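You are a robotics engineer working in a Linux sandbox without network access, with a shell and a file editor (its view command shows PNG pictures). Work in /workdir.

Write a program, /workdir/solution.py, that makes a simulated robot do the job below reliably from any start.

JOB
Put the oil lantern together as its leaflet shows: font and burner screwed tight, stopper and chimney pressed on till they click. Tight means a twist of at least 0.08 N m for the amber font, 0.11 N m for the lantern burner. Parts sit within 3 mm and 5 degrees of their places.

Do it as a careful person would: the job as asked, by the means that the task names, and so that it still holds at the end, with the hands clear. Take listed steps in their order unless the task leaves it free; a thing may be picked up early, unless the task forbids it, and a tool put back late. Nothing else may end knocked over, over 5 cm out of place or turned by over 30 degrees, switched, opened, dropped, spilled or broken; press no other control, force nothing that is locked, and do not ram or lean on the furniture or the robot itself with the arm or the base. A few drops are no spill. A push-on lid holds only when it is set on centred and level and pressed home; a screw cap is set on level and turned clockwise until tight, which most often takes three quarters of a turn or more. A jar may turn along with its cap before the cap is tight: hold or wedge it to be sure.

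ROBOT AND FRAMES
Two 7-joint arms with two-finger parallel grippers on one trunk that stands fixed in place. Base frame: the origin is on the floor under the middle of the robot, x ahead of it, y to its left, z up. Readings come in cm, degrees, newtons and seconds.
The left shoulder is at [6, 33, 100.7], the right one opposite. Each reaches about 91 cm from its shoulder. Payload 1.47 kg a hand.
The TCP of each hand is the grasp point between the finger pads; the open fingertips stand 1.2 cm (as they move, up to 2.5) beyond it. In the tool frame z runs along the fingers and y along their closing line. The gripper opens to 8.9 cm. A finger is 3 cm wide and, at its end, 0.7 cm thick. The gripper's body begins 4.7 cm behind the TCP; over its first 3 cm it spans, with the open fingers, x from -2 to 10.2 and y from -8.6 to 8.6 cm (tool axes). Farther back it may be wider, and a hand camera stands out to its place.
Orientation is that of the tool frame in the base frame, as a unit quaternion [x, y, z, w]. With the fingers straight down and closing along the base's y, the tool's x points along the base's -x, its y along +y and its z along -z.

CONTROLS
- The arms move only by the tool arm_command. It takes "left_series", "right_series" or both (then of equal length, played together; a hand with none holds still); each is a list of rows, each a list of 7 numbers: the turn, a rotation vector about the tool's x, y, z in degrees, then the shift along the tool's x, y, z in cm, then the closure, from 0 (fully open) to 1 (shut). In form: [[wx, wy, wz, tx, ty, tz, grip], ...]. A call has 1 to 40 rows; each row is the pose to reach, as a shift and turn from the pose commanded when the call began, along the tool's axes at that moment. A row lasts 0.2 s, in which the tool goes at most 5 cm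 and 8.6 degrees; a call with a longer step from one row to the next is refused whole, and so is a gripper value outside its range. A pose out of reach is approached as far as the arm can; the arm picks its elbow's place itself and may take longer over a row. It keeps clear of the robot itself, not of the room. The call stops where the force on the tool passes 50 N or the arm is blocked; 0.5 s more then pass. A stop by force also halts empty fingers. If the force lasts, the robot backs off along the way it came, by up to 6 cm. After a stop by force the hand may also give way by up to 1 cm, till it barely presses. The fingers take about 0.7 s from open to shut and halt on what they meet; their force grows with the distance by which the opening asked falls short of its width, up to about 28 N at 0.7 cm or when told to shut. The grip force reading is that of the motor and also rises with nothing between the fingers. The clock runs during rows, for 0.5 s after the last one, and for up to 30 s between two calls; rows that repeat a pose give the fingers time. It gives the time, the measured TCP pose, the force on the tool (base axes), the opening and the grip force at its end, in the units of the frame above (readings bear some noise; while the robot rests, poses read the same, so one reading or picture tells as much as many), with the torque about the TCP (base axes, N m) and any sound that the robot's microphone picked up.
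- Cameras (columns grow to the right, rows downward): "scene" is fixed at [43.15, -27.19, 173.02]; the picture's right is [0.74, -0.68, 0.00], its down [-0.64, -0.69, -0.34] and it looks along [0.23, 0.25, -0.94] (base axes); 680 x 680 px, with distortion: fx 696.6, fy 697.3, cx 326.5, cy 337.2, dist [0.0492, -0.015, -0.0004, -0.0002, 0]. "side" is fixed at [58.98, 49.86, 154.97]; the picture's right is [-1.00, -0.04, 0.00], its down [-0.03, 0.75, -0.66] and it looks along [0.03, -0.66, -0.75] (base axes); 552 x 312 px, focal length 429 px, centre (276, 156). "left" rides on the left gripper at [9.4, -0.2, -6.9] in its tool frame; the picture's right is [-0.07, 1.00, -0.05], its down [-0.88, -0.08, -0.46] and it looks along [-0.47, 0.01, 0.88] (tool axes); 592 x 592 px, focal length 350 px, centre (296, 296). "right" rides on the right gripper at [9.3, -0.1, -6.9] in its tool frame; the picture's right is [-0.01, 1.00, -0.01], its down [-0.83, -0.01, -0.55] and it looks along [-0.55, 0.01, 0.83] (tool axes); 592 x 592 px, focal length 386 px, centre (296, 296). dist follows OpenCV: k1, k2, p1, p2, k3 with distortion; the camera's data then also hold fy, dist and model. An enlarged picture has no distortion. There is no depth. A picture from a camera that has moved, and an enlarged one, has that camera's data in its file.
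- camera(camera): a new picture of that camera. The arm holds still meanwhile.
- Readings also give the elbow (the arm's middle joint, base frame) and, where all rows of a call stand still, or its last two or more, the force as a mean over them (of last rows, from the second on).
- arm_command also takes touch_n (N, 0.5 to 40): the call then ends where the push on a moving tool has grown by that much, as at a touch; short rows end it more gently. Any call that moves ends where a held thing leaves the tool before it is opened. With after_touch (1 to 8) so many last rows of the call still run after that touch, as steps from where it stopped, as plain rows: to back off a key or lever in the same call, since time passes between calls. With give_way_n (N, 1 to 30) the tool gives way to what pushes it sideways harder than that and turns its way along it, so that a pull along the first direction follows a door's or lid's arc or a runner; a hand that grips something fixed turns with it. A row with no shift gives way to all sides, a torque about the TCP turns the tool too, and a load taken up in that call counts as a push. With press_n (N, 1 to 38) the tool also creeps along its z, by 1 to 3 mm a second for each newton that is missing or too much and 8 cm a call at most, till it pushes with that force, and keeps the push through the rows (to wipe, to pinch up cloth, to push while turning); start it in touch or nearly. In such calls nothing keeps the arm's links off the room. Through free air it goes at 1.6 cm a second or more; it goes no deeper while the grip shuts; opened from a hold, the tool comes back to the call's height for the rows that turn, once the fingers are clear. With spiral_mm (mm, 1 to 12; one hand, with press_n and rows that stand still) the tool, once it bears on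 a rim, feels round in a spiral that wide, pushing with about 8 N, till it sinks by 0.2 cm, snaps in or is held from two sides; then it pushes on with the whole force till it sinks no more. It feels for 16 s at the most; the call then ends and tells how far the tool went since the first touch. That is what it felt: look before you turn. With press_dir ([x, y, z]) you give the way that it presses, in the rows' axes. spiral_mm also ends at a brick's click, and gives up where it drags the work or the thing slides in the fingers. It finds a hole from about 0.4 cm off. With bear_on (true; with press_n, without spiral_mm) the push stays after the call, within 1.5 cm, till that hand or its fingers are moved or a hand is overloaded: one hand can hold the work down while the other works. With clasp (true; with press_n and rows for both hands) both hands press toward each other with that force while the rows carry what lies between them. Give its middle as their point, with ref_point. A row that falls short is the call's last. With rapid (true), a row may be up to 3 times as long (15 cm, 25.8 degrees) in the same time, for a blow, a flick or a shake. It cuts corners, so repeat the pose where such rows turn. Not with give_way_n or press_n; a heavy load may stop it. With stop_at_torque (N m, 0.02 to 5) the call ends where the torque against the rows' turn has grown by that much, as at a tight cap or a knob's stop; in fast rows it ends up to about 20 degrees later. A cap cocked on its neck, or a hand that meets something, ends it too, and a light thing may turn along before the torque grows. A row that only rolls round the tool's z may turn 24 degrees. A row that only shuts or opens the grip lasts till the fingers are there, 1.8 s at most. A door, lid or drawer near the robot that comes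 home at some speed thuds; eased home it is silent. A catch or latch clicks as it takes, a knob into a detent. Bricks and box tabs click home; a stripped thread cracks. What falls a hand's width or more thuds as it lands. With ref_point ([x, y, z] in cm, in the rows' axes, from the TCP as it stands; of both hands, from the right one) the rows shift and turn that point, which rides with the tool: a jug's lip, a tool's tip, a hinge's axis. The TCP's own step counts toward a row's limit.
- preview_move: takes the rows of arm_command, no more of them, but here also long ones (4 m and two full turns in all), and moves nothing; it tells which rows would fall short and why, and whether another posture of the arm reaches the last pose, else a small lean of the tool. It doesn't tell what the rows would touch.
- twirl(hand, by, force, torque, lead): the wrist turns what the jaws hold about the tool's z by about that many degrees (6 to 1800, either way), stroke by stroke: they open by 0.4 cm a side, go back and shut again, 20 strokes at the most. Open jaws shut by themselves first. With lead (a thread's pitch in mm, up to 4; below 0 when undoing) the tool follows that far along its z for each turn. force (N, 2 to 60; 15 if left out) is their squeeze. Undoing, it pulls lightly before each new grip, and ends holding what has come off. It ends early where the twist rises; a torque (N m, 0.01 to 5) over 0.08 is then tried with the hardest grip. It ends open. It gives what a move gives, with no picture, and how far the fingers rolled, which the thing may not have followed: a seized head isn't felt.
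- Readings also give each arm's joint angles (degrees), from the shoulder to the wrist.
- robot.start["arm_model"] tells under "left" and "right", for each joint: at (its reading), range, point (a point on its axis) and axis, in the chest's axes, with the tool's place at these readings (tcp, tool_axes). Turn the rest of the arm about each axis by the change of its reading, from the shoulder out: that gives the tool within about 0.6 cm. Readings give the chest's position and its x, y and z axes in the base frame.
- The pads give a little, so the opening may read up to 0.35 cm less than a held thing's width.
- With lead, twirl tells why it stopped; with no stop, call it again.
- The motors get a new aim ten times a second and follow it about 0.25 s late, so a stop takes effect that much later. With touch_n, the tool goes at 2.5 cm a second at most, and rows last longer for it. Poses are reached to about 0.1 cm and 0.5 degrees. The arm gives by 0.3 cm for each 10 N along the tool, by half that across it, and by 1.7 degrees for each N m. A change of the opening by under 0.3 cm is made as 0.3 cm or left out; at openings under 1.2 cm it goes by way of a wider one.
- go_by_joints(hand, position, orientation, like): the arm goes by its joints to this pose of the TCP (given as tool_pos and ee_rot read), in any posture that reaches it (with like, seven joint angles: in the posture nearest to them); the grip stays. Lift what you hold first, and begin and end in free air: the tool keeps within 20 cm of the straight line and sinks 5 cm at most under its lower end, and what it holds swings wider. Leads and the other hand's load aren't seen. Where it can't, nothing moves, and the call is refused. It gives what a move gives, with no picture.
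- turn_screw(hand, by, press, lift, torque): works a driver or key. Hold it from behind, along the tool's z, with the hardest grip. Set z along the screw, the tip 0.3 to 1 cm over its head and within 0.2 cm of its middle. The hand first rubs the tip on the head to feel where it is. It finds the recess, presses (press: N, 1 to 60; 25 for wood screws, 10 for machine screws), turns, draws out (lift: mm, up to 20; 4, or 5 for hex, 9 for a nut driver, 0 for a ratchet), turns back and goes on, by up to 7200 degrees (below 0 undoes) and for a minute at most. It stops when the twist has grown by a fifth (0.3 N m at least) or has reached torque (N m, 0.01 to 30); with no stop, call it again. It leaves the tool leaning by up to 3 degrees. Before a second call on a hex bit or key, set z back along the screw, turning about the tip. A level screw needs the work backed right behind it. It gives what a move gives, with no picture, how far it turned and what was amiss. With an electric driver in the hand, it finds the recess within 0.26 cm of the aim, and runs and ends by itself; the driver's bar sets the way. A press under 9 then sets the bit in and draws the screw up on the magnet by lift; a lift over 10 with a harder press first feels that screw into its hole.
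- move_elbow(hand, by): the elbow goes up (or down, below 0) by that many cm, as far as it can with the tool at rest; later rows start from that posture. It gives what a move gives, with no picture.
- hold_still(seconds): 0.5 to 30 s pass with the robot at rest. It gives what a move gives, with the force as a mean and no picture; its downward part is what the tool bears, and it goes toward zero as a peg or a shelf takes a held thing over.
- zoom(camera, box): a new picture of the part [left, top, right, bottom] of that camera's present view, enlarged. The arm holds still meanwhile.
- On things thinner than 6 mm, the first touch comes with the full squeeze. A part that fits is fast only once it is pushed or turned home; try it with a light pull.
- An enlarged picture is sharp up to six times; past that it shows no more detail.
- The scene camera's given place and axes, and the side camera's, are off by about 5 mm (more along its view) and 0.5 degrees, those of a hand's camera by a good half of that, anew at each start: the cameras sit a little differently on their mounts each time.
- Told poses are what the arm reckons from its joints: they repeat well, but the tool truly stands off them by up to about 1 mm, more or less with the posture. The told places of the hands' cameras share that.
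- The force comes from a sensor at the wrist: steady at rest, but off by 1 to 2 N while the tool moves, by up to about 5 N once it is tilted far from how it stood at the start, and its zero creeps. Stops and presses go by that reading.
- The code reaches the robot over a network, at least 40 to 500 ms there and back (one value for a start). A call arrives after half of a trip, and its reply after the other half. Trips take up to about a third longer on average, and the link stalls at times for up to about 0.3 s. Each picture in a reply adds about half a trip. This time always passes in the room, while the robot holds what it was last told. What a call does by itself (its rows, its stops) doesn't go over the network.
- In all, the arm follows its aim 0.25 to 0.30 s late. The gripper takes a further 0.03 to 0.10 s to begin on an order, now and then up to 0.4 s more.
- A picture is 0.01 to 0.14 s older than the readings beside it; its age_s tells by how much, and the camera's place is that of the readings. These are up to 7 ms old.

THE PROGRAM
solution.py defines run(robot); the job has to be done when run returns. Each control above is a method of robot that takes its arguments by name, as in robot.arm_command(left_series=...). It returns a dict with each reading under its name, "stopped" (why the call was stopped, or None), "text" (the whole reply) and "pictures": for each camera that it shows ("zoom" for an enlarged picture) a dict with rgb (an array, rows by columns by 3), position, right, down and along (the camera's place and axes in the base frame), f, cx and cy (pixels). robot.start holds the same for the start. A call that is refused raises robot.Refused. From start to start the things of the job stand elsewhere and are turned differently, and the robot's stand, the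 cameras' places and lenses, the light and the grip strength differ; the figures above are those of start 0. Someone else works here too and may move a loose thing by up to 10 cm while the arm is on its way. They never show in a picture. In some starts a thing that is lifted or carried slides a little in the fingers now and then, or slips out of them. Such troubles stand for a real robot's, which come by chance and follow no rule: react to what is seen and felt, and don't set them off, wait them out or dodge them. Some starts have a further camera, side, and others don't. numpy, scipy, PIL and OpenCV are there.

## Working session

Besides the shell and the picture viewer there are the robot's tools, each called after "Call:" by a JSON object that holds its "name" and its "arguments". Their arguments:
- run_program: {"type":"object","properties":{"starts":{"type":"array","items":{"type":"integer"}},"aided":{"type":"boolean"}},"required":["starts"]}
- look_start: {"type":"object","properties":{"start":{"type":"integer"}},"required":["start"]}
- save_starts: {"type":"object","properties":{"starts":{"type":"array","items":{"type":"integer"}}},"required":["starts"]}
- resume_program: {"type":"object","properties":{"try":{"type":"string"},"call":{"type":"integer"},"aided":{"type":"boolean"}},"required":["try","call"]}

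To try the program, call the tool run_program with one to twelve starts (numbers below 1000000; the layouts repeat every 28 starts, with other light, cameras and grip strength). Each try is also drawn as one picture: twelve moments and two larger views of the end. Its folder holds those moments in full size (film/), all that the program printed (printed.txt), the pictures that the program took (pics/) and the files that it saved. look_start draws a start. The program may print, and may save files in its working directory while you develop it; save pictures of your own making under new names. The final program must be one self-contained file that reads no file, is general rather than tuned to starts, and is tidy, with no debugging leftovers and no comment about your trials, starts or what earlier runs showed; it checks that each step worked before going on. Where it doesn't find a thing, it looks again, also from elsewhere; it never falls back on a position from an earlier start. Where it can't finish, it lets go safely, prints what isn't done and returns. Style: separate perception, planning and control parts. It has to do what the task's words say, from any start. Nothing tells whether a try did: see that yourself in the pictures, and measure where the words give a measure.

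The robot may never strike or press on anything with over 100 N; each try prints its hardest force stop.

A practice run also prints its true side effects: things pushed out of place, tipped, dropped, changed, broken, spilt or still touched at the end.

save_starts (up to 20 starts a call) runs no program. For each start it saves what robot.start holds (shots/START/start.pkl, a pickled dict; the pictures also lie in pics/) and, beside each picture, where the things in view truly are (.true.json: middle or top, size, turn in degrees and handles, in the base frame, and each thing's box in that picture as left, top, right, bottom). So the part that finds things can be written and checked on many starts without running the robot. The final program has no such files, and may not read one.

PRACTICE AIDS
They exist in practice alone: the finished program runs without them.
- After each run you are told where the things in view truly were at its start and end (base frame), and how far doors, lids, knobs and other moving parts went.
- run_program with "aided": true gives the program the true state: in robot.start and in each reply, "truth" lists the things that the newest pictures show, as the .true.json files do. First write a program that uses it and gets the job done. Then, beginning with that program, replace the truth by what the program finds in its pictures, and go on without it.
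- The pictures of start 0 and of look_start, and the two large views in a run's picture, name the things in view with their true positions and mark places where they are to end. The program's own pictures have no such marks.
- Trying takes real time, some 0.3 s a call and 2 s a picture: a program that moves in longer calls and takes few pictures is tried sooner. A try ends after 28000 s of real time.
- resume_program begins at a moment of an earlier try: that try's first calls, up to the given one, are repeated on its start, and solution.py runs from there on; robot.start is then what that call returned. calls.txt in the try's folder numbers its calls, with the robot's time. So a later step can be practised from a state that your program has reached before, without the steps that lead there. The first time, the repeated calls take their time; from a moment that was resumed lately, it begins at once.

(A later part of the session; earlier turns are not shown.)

View /workdir/v/a.png

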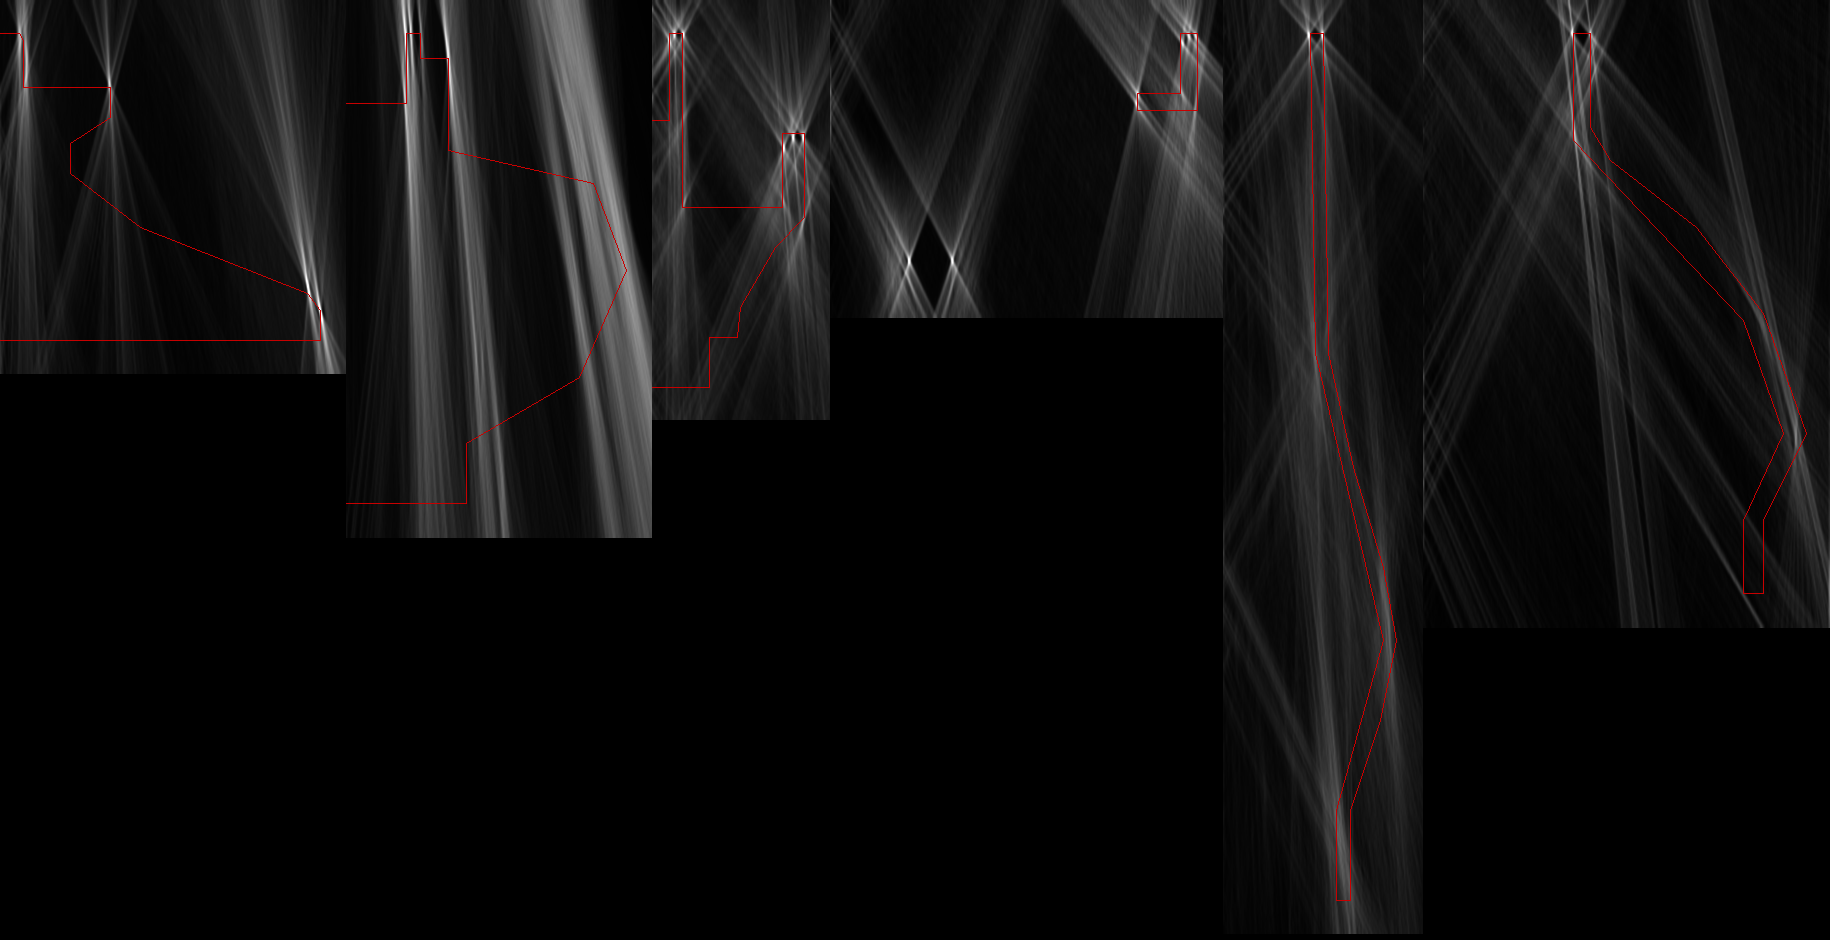

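```bash
cd /workdir && ls && wc -l src/*.py && cat build
```

```text
build
cal0.pkl
ds.py
e1.py
lg
lib.py
mont.py
mz
pics
runs
shots
site.py_
solution.py
src
start0
t1.py
t2.py
tr.py
v
vis.py
xlib.py
   89 src/a_head.py
  113 src/b_models.py
  172 src/c_edges.py
  374 total
#!/bin/bash
cd /workdir; cat src/[a-z]_*.py > lib.py
```

```bash
cd /workdir && cat src/a_head.py src/b_models.py src/c_edges.py
```

```text
"""Assembles the oil lantern in the order of its leaflet.

Lengths are in cm, angles in degrees, forces in N. The file has five parts: models of
the kit and the hand, perception, planning, control, and the job itself.
"""
from dataclasses import dataclass, field

import cv2
import numpy as np
from scipy.spatial import ConvexHull
from scipy.spatial.transform import Rotation

UP = np.array([0.0, 0.0, 1.0])


class Trouble(Exception):
    """A step could not be done."""


def unit(v):
    return v / np.linalg.norm(v, axis=-1, keepdims=True)


def heading(azimuth):
    a = np.radians(azimuth)
    return np.stack([np.cos(a), np.sin(a), np.zeros_like(a)], -1)


def azimuth_of(v):
    return float(np.degrees(np.arctan2(v[1], v[0])))


def wrap(angle, period=360.0):
    return (angle + period / 2) % period - period / 2


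def rotation(vector):
    return Rotation.from_rotvec(vector, degrees=True).as_matrix()


def swing(a, b):
    """The smallest rotation that takes the unit vector a to b."""
    axis = np.cross(a, b)
    size = np.linalg.norm(axis)
    if size < 1e-9:
        return np.eye(3) if a @ b > 0 else np.diag([1.0, -1.0, -1.0])
    return rotation(axis / size * np.degrees(np.arctan2(size, a @ b)))


def angle_between(a, b):
    return float(np.degrees(np.arccos(np.clip(a @ b, -1, 1))))


def flat(v):
    return np.linalg.norm(np.asarray(v)[..., :2], axis=-1)


@dataclass
class Pose:
    """A frame: its origin and, as columns, its axes."""
    p: np.ndarray
    R: np.ndarray = field(default_factory=lambda: np.eye(3))

    def __matmul__(self, other):
        return Pose(self.p + self.R @ other.p, self.R @ other.R)

    def inverse(self):
        return Pose(-self.R.T @ self.p, self.R.T)

    def out(self, points):
        return np.asarray(points, float) @ self.R.T + self.p

    def into(self, points):
        return (np.asarray(points, float) - self.p) @ self.R

    def shifted(self, by):
        return Pose(self.p + by, self.R)

    def turned(self, R, about):
        return Pose(about + R @ (self.p - about), R @ self.R)

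    @property
    def axis(self):
        return self.R[:, 2]

    @property
    def lean(self):
        return angle_between(self.axis, UP)


# ----------------------------------------------------------------------------------------
# Models of the kit and the hand
# ----------------------------------------------------------------------------------------

class Shape:
    """A turned part, standing on its origin. All pairs are (radius, height).

    section is the outline of its solid, rims are its sharp circular edges, and walls are
    the stretches of its side whose silhouette shows clearly.
    """
    CELL = 0.02
    MARGIN = 4.0

    def __init__(self, scale, section, rims, walls=(), opaque=True):
        self.section = np.array(section, float) * scale
        self.rims = np.array(rims, float) * scale
        self.walls = [np.array(wall, float) * scale for wall in walls]
        self.opaque = opaque
        self.radius, self.height = self.section.max(0)
        cells = np.array([self.height + 2 * self.MARGIN, self.radius + self.MARGIN]) / self.CELL
        solid = np.zeros(cells.astype(int), np.uint8)
        cv2.fillPoly(solid, [np.round((self.section + [0, self.MARGIN]) / self.CELL).astype(np.int32)], 1)
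        depth = np.maximum(cv2.distanceTransform(solid, cv2.DIST_L2, 5) - 1, 0)
        self._distance = (cv2.distanceTransform(1 - solid, cv2.DIST_L2, 5) - depth) * self.CELL

    def distance(self, points):
        """Signed distance of points in the part's frame from its surface, capped near MARGIN."""
        rows, columns = self._distance.shape
        r = np.minimum(np.hypot(points[..., 0], points[..., 1]) / self.CELL + 0.5, columns - 1)
        z = np.clip((points[..., 2] + self.MARGIN) / self.CELL + 0.5, 0, rows - 1)
        return self._distance[z.astype(int), r.astype(int)]

    def edges(self, eye):
        """Points and tangents on the rims, and on the silhouette as seen from eye."""
        points, tangents = [], []
        for r, z in self.rims:
            angles = np.linspace(0, 360, int(50 + 25 * r), endpoint=False)
            points.append(r * heading(angles) + z * UP)
            tangents.append(heading(angles + 90))
        for wall in self.walls:
            for (r0, z0), (r1, z1) in zip(wall, wall[1:]):
                grazing = (r0 + (eye[2] - z0) * (r1 - r0) / (z1 - z0)) / max(flat(eye), 1e-6)
                if abs(grazing) > 0.9:
                    continue
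                for side in (-1, 1):
                    out = heading(azimuth_of(eye) + side * np.degrees(np.arccos(grazing)))
                    low, high = r0 * out + z0 * UP, r1 * out + z1 * UP
                    shares = np.linspace(0.1, 0.9, int(6 + 5 * (z1 - z0)))[:, None]
                    points.append(low + shares * (high - low))
                    tangents.append(np.tile(unit(high - low), (len(shares), 1)))
        return np.vstack(points), np.vstack(tangents)


KIT = {
    "foot": dict(
        section=[(0, 0), (4.9, 0), (4.9, 0.45), (4.7, 0.7), (2.2, 1.7), (1.15, 2.5), (1.15, 2.95), (1.75, 3.35),
                 (1.75, 3.8), (0.45, 3.8), (0.45, 4.5), (0.38, 4.6), (0, 4.6)],
        rims=[(4.9, 0.45), (1.75, 3.8), (0.38, 4.6)]),
    "font": dict(
        section=[(0, 0), (1.9, 0), (1.9, 0.9), (3.6, 1.9), (4.3, 3.5), (3.8, 4.8), (1.63, 5.3), (1.63, 6.68),
                 (1.21, 6.68), (1.21, 7.05), (1.0, 7.05), (1.0, 6.0), (0, 6.0)],
        rims=[(1.63, 6.68), (1.21, 7.05), (1.63, 5.3)], walls=[[(1.63, 5.3), (1.63, 6.68)]]),
    "stopper": dict(
        section=[(0, 0), (0.42, 0), (0.42, 0.55), (0.7, 0.55), (0.7, 1.42), (0.58, 1.55), (0, 1.55)],
        rims=[(0.68, 0.55), (0.68, 1.42), (0.57, 1.55)], walls=[[(0.69, 0.55), (0.69, 1.42)]]),
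    "ring": dict(
        section=[(4.7, 2.6), (5.6, 2.6), (5.6, 3.75), (5.35, 3.75), (5.35, 2.85), (4.7, 2.85)],
        rims=[(5.6, 3.75), (4.7, 2.85), (1.89, 0.33), (1.28, 0.33)]),
    "burner": dict(
        section=[(0, 0), (0.95, 0), (0.95, 0.75), (1.38, 0.75), (1.42, 1.2), (1.95, 2.1), (2.38, 2.55), (2.38, 3.8),
                 (2.05, 3.8), (2.05, 2.7), (0.55, 2.7), (0.55, 5.3), (0.35, 5.3), (0.35, 4.0), (0, 4.0)],
        rims=[(2.38, 3.8), (0.55, 5.3), (2.38, 2.55)]),
    "wick": dict(
        section=[(0.64, 0), (0.93, 0), (0.93, 2.3), (0.64, 2.3)],
        rims=[(0.93, 0), (0.93, 2.3), (0.64, 2.3)], walls=[[(0.93, 0), (0.93, 2.3)]]),
    "spreader": dict(
        section=[(0, 0), (0.31, 0), (0.31, 1.1), (0.64, 1.1), (0.64, 2.3), (0.81, 2.35), (0.81, 2.5), (0, 2.5)],
        rims=[(0.81, 2.5), (0.64, 1.1)], walls=[[(0.64, 1.1), (0.64, 2.3)]]),
    "chimney": dict(
        section=[(1.8, 0), (2.0, 0), (2.0, 1.35), (2.45, 2.7), (2.7, 3.9), (2.5, 5.0), (2.05, 6.5), (1.68, 8.2),
                 (1.6, 13.0), (1.4, 13.0), (1.48, 8.2), (2.5, 3.9), (1.8, 1.35)],
        rims=[(1.6, 13.0), (1.4, 13.0)], opaque=False),
    "shade": dict(
        section=[(4.9, 0), (5.2, 0), (5.2, 1.1), (5.85, 2.4), (5.2, 4.2), (4.2, 5.5), (2.9, 6.5), (2.6, 7.0),
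                 (2.6, 8.4), (2.35, 8.4), (2.35, 6.8), (4.9, 4.1), (5.5, 2.4), (4.9, 1.1)],
        rims=[(2.6, 8.4), (2.35, 8.4)]),
}


def fingertip(width):
    """How far the fingertips stand beyond the TCP at an opening."""
    return np.sqrt(5.5 ** 2 - (width / 2 - 0.889) ** 2) - 3.004


def finger_boxes(width):
    """Opposite corners of boxes round the pads, their backs and the knuckles, in the tool frame."""
    y, z = width / 2, fingertip(width)
    one = [((-1.55, y, z - 4.0), (1.55, y + 0.72, z)),
           ((-0.85, y, z - 4.0), (0.85, y + 1.4, z - 0.6)),
           ((-1.5, y - 0.1, z - 5.2), (1.5, y + 2.3, z - 3.8)),
           ((-1.5, min(y, 1.3), -9.5), (1.5, y + 4.4, z - 5.2))]
    return [np.sort(np.array(box) * [1, side, 1], axis=0) for box in one for side in (-1, 1)]


def fingers_hide(eye, points, width):
    hidden = np.zeros(len(points), bool)
    for low, high in finger_boxes(width):
        a, b = (low - eye) / (points - eye + 1e-9), (high - eye) / (points - eye + 1e-9)
        enter, leave = np.minimum(a, b).max(1), np.maximum(a, b).min(1)
        hidden |= (enter < leave) & (enter < 1)
    return hidden


# ----------------------------------------------------------------------------------------
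# Perception
# ----------------------------------------------------------------------------------------

class View:
    """A picture with the camera that took it."""

    def __init__(self, picture, correction=None):
        axes = np.column_stack([picture["right"], picture["down"], picture["along"]])
        self.camera = Pose(np.array(picture["position"], float), Rotation.from_matrix(axes).as_matrix())
        if correction is not None:
            self.camera = self.camera @ correction
        self.f = picture["f"]
        self.centre = np.array([picture["cx"], picture["cy"]]) - 0.5
        self.rgb = np.asarray(picture["rgb"])
        self.tones = np.sqrt(self.rgb.astype(np.float32) * 255 + 500)
        self.size = np.array(self.rgb.shape[1::-1])
        self.hand = None
        self._blurred = {}

    def project(self, points):
        q = self.camera.into(points)
        return self.centre + self.f * q[..., :2] / np.maximum(q[..., 2:], 0.1)

    def shows(self, points, margin=4):
        uv = self.project(points)
        return np.all((uv >= margin) & (uv <= self.size - 1 - margin), axis=-1)

    def pixels_per_cm(self, point):
        return self.f / max(self.camera.into(point)[2], 1.0)

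    def blurred(self, sigma):
        sigma = round(sigma * 4) / 4
        if sigma not in self._blurred:
            self._blurred[sigma] = cv2.GaussianBlur(self.tones, (0, 0), max(sigma, 0.3))
        return self._blurred[sigma]

    def outline(self, points, tangents):
        """Pixels and unit normals of points on edges."""
        uv = self.project(points)
        along = unit(self.project(points + 0.01 * tangents) - uv + 1e-12)
        return uv, np.stack([-along[..., 1], along[..., 0]], -1)


def sample(image, uv):
    uv = uv.astype(np.float32)
    return cv2.remap(image, uv[..., 0], uv[..., 1], cv2.INTER_LINEAR, borderMode=cv2.BORDER_REPLICATE)


def edge_field(image, half):
    """Edge direction at each pixel as (cos, sin) of twice its angle; faint edges count less."""
    gx = cv2.Scharr(image, cv2.CV_32F, 1, 0) / 32
    gy = cv2.Scharr(image, cv2.CV_32F, 0, 1) / 32
    xx, yy, xy = (gx * gx).sum(2), (gy * gy).sum(2), (gx * gy).sum(2)
    return np.dstack([xx - yy, 2 * xy]) / (xx + yy + half ** 2)[..., None]


def nearest_edges(view, uv, normals, reach):
    """Offset in pixels and weight of the likeliest edge along each normal."""
    steps = np.arange(-np.ceil(reach) - 2, np.ceil(reach) + 2.5)
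    sideways = np.stack([normals[:, 1], -normals[:, 0]], -1)[:, None]
    line = uv[:, None] + steps[None, :, None] * normals[:, None]
    lanes = [sample(view.blurred(1.0), line + k * sideways) for k in (-2, 0, 2)]
    profile = sum(lanes) / 3
    across = np.linalg.norm(profile[:, 2:] - profile[:, :-2], axis=2) / 2
    along = np.linalg.norm(lanes[2] - lanes[0], axis=2)[:, 2:-2] / 4
    before, here, after = across[:, :-2], across[:, 1:-1], across[:, 2:]
    peak = (here >= before) & (here > after) & (along < 0.5 * here)
    offsets = steps[2:-2] + np.clip(0.5 * (after - before) / (2 * here - before - after + 1e-6), -0.5, 0.5)
    merit = peak * here / (here + 6.0) * np.exp(-1.5 * (offsets / reach) ** 2)
    rows, best = np.arange(len(uv)), merit.argmax(1)
    strength = here[rows, best] * (merit[rows, best] > 0)
    return offsets[rows, best], strength ** 2 / (strength ** 2 + 2.0 ** 2)


def fit_edges(models, sigma, reaches):
    """Finds the parameters that lay model edges on the edges of pictures.

    models holds pairs of a view and a function from the parameters to points and tangents.
    The parameters start at zero, with the prior spread sigma. reaches are the search widths
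    of the rounds. Returns the parameters and the share of the model that lies on edges.
    """
    sigma = np.asarray(sigma, float)
    x = np.zeros(len(sigma))
    for reach in reaches:
        normal, pull, hits = np.diag(sigma ** -2.0), -x / sigma ** 2, []
        for view, model in models:
            points, tangents = model(x)
            uv, normals = view.outline(points, tangents)
            density = view.pixels_per_cm(points.mean(0))
            width = max(reach * density, 2.0)
            offset, weight = nearest_edges(view, uv, normals, width)
            hits.append(weight * (abs(offset) < max(1.0, 0.022 * density)))
            slope = np.stack([((view.project(model(x + d)[0]) - uv) * normals).sum(1) / d.sum()
                              for d in np.diag(sigma * 1e-2)], 1)
            weight = weight / (1 + (2.5 * offset / width) ** 2) / (2.0 + 0.04 * density) ** 2
            normal += slope.T @ (slope * weight[:, None])
            pull += slope.T @ (weight * offset)
        x = x + np.linalg.solve(normal, pull)
    return x, float(np.concatenate(hits).mean())


def unhidden(view, points, bodies):
    """Which points the camera sees past the bodies (pairs of shape and pose) and its own hand."""
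    seen = view.shows(points)
    depth = np.arange(0.07, 14.0, 0.09)
    rays = points[:, None] + depth[None, :, None] * unit(view.camera.p - points)[:, None]
    for shape, pose in bodies:
        if shape.opaque:
            seen &= ~(shape.distance(pose.into(rays)) < -0.02).any(1)
    if view.hand is not None:
        tool, width = view.hand
        seen &= ~fingers_hide(tool.into(view.camera.p), tool.into(points), width)
    return seen


def visible_edges(view, shape, pose, others=()):
    points, tangents = shape.edges(pose.into(view.camera.p))
    seen = unhidden(view, pose.out(points), [(shape, pose), *others])
    return points[seen], tangents[seen]


def best_shifts(view, points, tangents, axes, span, count=3):
    """The shifts along two axes, within span, at which the edges agree best with the picture."""
    step = max(0.045, span / 28)
    density = view.pixels_per_cm(points.mean(0))
    blur = max(1.0, 0.55 * step * density)
    directions = edge_field(view.blurred(blur), 3.0 / blur)
    keep = slice(None, None, max(1, len(points) // 260))
    points, tangents = points[keep], tangents[keep]
    _, n = view.outline(points, tangents)
    wanted = np.stack([n[:, 0] ** 2 - n[:, 1] ** 2, 2 * n[:, 0] * n[:, 1]], -1)
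    ticks = np.arange(-round(span / step), round(span / step) + 1) * step
    shifts = np.stack(np.meshgrid(ticks, ticks), -1).reshape(-1, 2) @ np.asarray(axes, float)
    moved = points[None] + shifts[:, None]
    score = ((sample(directions, view.project(moved)) * wanted).sum(2) * view.shows(moved)).mean(1)
    grid = score.reshape(len(ticks), -1).astype(np.float32)
    peaks = np.flatnonzero(grid >= cv2.dilate(grid, np.ones((5, 5))))
    peaks = peaks[np.argsort(-score[peaks])][:count]
    return [shifts[k] for k in peaks if k == peaks[0] or score[k] > 0.7 * score[peaks[0]]]


def fit_pose(view, shape, guess, span, rise=0.1, lean=0.01, pivot=0.0, others=(), axes=np.eye(3)[:2]):
    """The pose of a part near guess, and the share of its edges that the picture confirms.

    It is sought within span along the two axes. rise and lean are the spreads allowed for
    the shift across those axes and for the tilt about the point at height pivot on its axis.
    """
    points, tangents = visible_edges(view, shape, guess, others)
    if len(points) < 25:
        return guess, 0.0
    frame = np.array([axes[0], axes[1], np.cross(axes[0], axes[1])])

    def placed(start, x):
        turn = rotation(x[3] * start.R[:, 0] + x[4] * start.R[:, 1])
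        return start.turned(turn, start.out([0, 0, pivot])).shifted(x[:3] @ frame)

    def refine(start):
        local, along = visible_edges(view, shape, start, others)
        if len(local) < 25:
            return start, 0.0

        def model(x):
            pose = placed(start, x)
            return pose.out(local), along @ pose.R.T
        x, share = fit_edges([(view, model)], [0.5, 0.5, rise, lean, lean], (0.12, 0.1, 0.07, 0.05, 0.04, 0.03, 0.03))
        return placed(start, x), share

    shifts = best_shifts(view, guess.out(points), tangents @ guess.R.T, axes, span)
    return max((refine(guess.shifted(shift)) for shift in shifts), key=lambda result: result[1])
```

```bash
cd /workdir && cat xlib.py ds.py t1.py vis.py tr.py; cat lg mz; ls runs
```

```text
import numpy as np, pickle
from scipy.spatial.transform import Rotation as Ro
def orient(az,tilt):
    """tool x (camera side) towards azimuth az; fingers lean by tilt towards az"""
    a,t=np.radians(az),np.radians(tilt)
    h=np.array([np.cos(a),np.sin(a),0]);u=np.array([0,0,1.])
    z=np.sin(t)*h-np.cos(t)*u; x=np.cos(t)*h+np.sin(t)*u
    return np.column_stack([x,np.cross(z,x),z])
class Arm:
    def __init__(s,robot,name,W):
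        s.r,s.n,s.W=robot,name,W
        s.g=0. if robot.start[name+'_gripper_width']>8.7 else (1. if robot.start[name+'_grasp_force']>10 else 1-robot.start[name+'_gripper_width']/8.87)
    def pose(s):
        d=s.W['last']; return np.array(d[s.n+'_tool_pos']),Ro.from_quat(d[s.n+'_ee_rot']).as_matrix()
    def upd(s,d,tag=''):
        s.W['last']={**s.W['last'],**d}
        for t in d.get('truth') or []: s.W['T'][t['name']]=t
        n=s.n
        extra=[l for l in d['text'].split('\n') if not l.startswith(('left_','right_','chest','t:','right joints','left joints'))]
        if tag is not None: print(tag,d.get('t'),d.get(n+'_tool_pos'),'F',d.get(n+'_ft_force'),'M',d.get(n+'_moment'),'w',d.get(n+'_gripper_width'),d.get(n+'_grasp_force'),'j7',d.get(n+'_joint angles',[0])[-1],'|',' '.join(extra)[:400])
        return d
    def cmd(s,rows,tag='',**k):
        s.g=rows[-1][6]
        return s.upd(s.r.arm_command(**{s.n+'_series':[[float(x) for x in r] for r in rows]},**k),tag)
    def go(s,p=None,R=None,g=None,step=4.,ang=8.,tag=None,**k):
        p0,R0=s.pose(); p=p0 if p is None else np.array(p,float); R=R0 if R is None else R
        g=s.g if g is None else g
        w=np.degrees(Ro.from_matrix(R0.T@R).as_rotvec()); t=R0.T@(p-p0)
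        n=int(max(1,np.ceil(np.linalg.norm(w)/ang),np.ceil(np.linalg.norm(t)/step)))
        return s.cmd([[*(w*i/n),*(t*i/n),g] for i in list(range(1,n+1))+([] if k else [n,n])],tag,**k)
    def rel(s,d,**k): return s.go(s.pose()[0]+d,**k)
    def joints(s,p,R,tag=None,**k):
        return s.upd(s.r.go_by_joints(hand=s.n,position=[float(x) for x in p],orientation=Ro.from_matrix(R).as_quat().tolist(),**k),tag)
    def grip(s,g,tag='grip'): return s.cmd([[0,0,0,0,0,0,g]],tag)
    def width(s,w,tag=None): return s.grip(1-w/8.87,tag)
    def mount(s):
        if s.n+'m' not in s.W:
            d=s.r.camera(camera=s.n); c=d['pictures'][s.n]; p,R=s.pose()
            s.W[s.n+'m']=(R.T@(c['position']-p),R.T@np.column_stack([c['right'],c['down'],c['along']]),c['f'])
        return s.W[s.n+'m']
    def zoom(s,P,rad):
        cp,cR,f=s.mount(); p,R=s.pose()
        q=(R@cR).T@(np.array(P)-p-R@cp); u,v=296+f*q[:2]/q[2]; h=min(295,max(49.4,f*rad/q[2]))
        u=np.clip(u,h,592-h); v=np.clip(v,h,592-h)
        d=s.r.zoom(camera=s.n,box=[int(u-h),int(v-h),int(u-h)+int(2*h),int(v-h)+int(2*h)])
        for t in d.get('truth') or []: s.W['T'][t['name']]=t
        return d
def setup(robot):
    W={'last':dict(robot.start),'T':{t['name']:t for t in robot.start.get('truth') or []}}
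    return W,Arm(robot,'left',W),Arm(robot,'right',W)
def fixzoom(robot,W,cam,P,rad):
    if cam not in W: W[cam]=robot.camera(camera=cam)['pictures'][cam]
    c=W[cam]; q=np.array([c['right'],c['down'],c['along']])@(np.array(P)-c['position'])
    u,v=np.array([c['cx'],c['cy']])+c['f']*q[:2]/q[2]; h=c['f']*rad/q[2]; H,Wd=c['rgb'].shape[:2]
    u=np.clip(u,h,Wd-h); v=np.clip(v,h,H-h)
    d=robot.zoom(camera=cam,box=[int(u-h),int(v-h),int(u+h),int(v+h)])
    for t in d.get('truth') or []: W['T'][t['name']]=t
    return d
def tip(w): return 1.2+np.sqrt(5.5**2-(w/2-.889)**2)-4.204
def graspat(xy,zlow,w,az,tilt):
    """TCP such that the pad's lowest corner is at zlow and the axis xy runs over the pad"""
    R=orient(az,tilt); t=np.radians(tilt); off=-min(0.8,abs(tilt)/25*.8)*np.sign(tilt)
    q=np.array([off,0,tip(w)]); zq=zlow+(1.35-abs(off))*abs(np.sin(t))
    return np.array([xy[0],xy[1],zq])-R@q,R
def azim(n,xy): return np.degrees(np.arctan2(xy[1]-(33 if n=='left' else -33),xy[0]-6))
def show(W,*ns):
    for n in ns:
        t=W['T'][n]; print('   ',n,t['centre'],t['yaw'],t['tilt'],t['foot_top_z'],{k:v for k,v in t.items() if k not in('name','centre','yaw','tilt','foot_top_z','size','box')})

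def print(*a):
    open('log.txt','a').write(' '.join(str(x) for x in a)+'\n')
def press(A,n,rows=4,tag='press',**k):
    p,Q=A.pose(); return A.cmd([[0,0,0,0,0,0,A.g]]*rows,tag,press_n=n,press_dir=(Q.T@[0,0,-1]).tolist(),**k)
def turn(A,xy,deg,n,rate=5,tag='turn',**k):
    p,Q=A.pose(); d=Q.T@[0,0,-1]; m=int(np.ceil(abs(deg)/rate)); ref=Q.T@np.array([xy[0]-p[0],xy[1]-p[1],0])
    if n: k.update(press_n=n,press_dir=d.tolist())
    return A.cmd([[*(d*deg*i/m),0,0,0,A.g] for i in range(1,m+1)],tag,ref_point=ref.tolist(),**k)
def peek(robot,W,cam,*ns):
    for t in robot.camera(camera=cam).get('truth') or []: W['T'][t['name']]=t
    show(W,*ns)
import pickle
from lib import *
def dataset(s):
    M=pickle.load(open(f'runs/013_start{s}/meta.pkl','rb')); T=M[0]['T']
    k=np.mean([T['glass chimney']['size'][2]/13,T['opal shade']['size'][0]/11.83,T['shade ring']['size'][0]/11.23,T['lantern foot']['size'][0]/9.8])
    for m in M:
        m['tool']=Pose(np.array(m['pos']),Rotation.from_quat(m['rot']).as_matrix()); m['name']=m['tag'].split()[-1]
        if m['tag']!='finger':
            t=m['T'][m['tag']]; p=np.array([*t['centre'][:2],t['foot_top_z'][0]])
            if m['name']=='burner': p-=.4*k*heading(t['yaw']-90)
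            m['true']=Pose(p); m['yaw']=t['yaw']
    return M,k
def draw(view,shape,pose,others=(),im=None,col=(0,0,255)):
    im=view.rgb[:,:,::-1].copy() if im is None else im
    P,_=visible_edges(view,shape,pose,others)
    for u in view.project(pose.out(P)): cv2.circle(im,tuple(int(x) for x in np.round(u*16)),14,col,-1,cv2.LINE_AA,4)
    return im
def sheet(ims,cols,size,out='v/a.png'):
    ims=[cv2.resize(i,(size,size),interpolation=cv2.INTER_AREA) for i in ims]
    while len(ims)%cols: ims.append(ims[0]*0)
    cv2.imwrite(out,np.vstack([np.hstack(ims[i:i+cols]) for i in range(0,len(ims),cols)]))
np.set_printoptions(precision=3,suppress=True,linewidth=170)
from ds import *
from scipy.optimize import least_squares
OUT={}
for s in (0,2,5,11):
    M,k=dataset(s); S={n:Shape(k,**KIT[n]) for n in KIT}; obs=[]; q={}
    for i,m in enumerate(M[3:]):
        v=View(m['pic']); v.hand=(m['tool'],m['w']); n=m['name']
        pose,sh=fit_pose(v,S[n],m['true'],1.0,rise=.5); q.setdefault(n,[]).append(round(sh,2))
        top=S[n].height if n!='foot' else 2
        if sh>.4: obs.append((n+str(m['true'].p[:2]),v,v.camera.into(pose.out([0,0,top])),m['true'].out([0,0,top])))
    print(s,k,q)
    names=sorted({o[0] for o in obs})
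    def res(x):
        c=Pose(x[:3],rotation(x[3:6])); r=[x[:3]/.3*.02,x[3:6]/.3*.02,x[6:]*.1]
        for n,v,pc,tr in obs:
            j=names.index(n); e=(v.camera@c).into(tr+x[6+3*j:9+3*j])-pc; d=unit(pc); r.append(e-.9*d*(e@d))
        return np.concatenate(r)
    f=least_squares(res,np.zeros(6+3*len(names)),loss='soft_l1',f_scale=.03)
    print(f.x[:6],'rms',np.sqrt(np.mean(f.fun[6+3*len(names):]**2)),np.median(abs(f.fun[6+3*len(names):])))
    for j,n in enumerate(names): print('  ',n[:8],f.x[6+3*j:9+3*j],end='')
    print(); OUT[s]=f.x[:6]
pickle.dump(OUT,open('cal0.pkl','wb'))
import json,cv2,numpy as np
def load(f):
    c=json.load(open(f[:-4]+'.json')); c['rgb']=cv2.imread(f)[:,:,::-1].copy()
    for k in ('position','right','down','along'): c[k]=np.array(c[k])
    return c
def proj(c,P):
    q=(np.array(P)-c['position'])@np.array([c['right'],c['down'],c['along']]).T
    return np.stack([c['cx']+c['f']*q[...,0]/q[...,2],c['cy']+c['f']*q[...,1]/q[...,2]],-1)
def ray(c,u,v):
    d=c['along']+c['right']*(u-c['cx'])/c['f']+c['down']*(v-c['cy'])/c['f']; return d/np.linalg.norm(d)
def side(f,xy,z0,s,R,zr,k,step=1):
    c=load(f); h=np.array(xy)-c['position'][:2]; h/=np.linalg.norm(h); e=np.array([h[1],-h[0]])
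    r,z=np.meshgrid(np.arange(-R,R,1/k),np.arange(zr[1],zr[0],-1/k))
    P=np.stack([xy[0]+e[0]*r*s,xy[1]+e[1]*r*s,z0+z*s],-1); uv=(proj(c,P)-.5).astype(np.float32)
    im=cv2.remap(c['rgb'][:,:,::-1].copy(),uv[...,0],uv[...,1],cv2.INTER_CUBIC)
    im=(255*(im/255.)**.7).astype(np.uint8)
    for a in np.arange(-int(R),R,step):
        for b in np.arange(np.ceil(zr[0]),zr[1],step):
            cv2.drawMarker(im,(round((a+R)*k),round((zr[1]-b)*k)),(255,0,0),cv2.MARKER_CROSS,7)
            if a==-int(R): cv2.putText(im,'%g'%b,(2,round((zr[1]-b)*k)-2),0,.4,(0,0,255))
    return im
def pair(f,xy,z0,s,pts):
    c=load(f); out=[]
    for (u1,v1,u2,v2) in pts:
        d1,d2=ray(c,u1,v1),ray(c,u2,v2); D=np.linalg.norm(np.array(xy)-c['position'][:2])
        h1,h2=d1[:2]/np.linalg.norm(d1[:2]),d2[:2]/np.linalg.norm(d2[:2]); a=np.arccos(h1@h2)/2
        zs=[c['position'][2]+D*np.cos(a)*d[2]/np.linalg.norm(d[:2]) for d in (d1,d2)]
        out.append('(%.2f,%.2f)'%(D*np.sin(a)/s,(np.mean(zs)-z0)/s))
    print(f[-12:],' '.join(out))
import json,glob,pickle
def truth(s):
    d={}
    for f in glob.glob(f'shots/{s}/pics/*.true.json'):
        for t in json.load(open(f))['things']:
            d[t['name']]=t
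    return d
#!/bin/bash
D=$(ls -d /workdir/runs/* | tail -1); echo $D; tail -1 $D/calls.txt; cat $D/log.txt
#!/bin/bash
# mz cols size first count [run]
D=${5:-$(ls -d /workdir/runs/* | tail -1)}; Z=($(ls $D/pics/*zoom.png)); python3 /workdir/mont.py /workdir/v/a.png $1 $2 ${Z[@]:$3:$4}; echo ${#Z[@]} zooms
003_start19
004_start19
005_start19
006_start19
007_start19
008_start19
009_start19
010_start19
011_start19
012_start19
013_start0
013_start11
013_start2
013_start5
```

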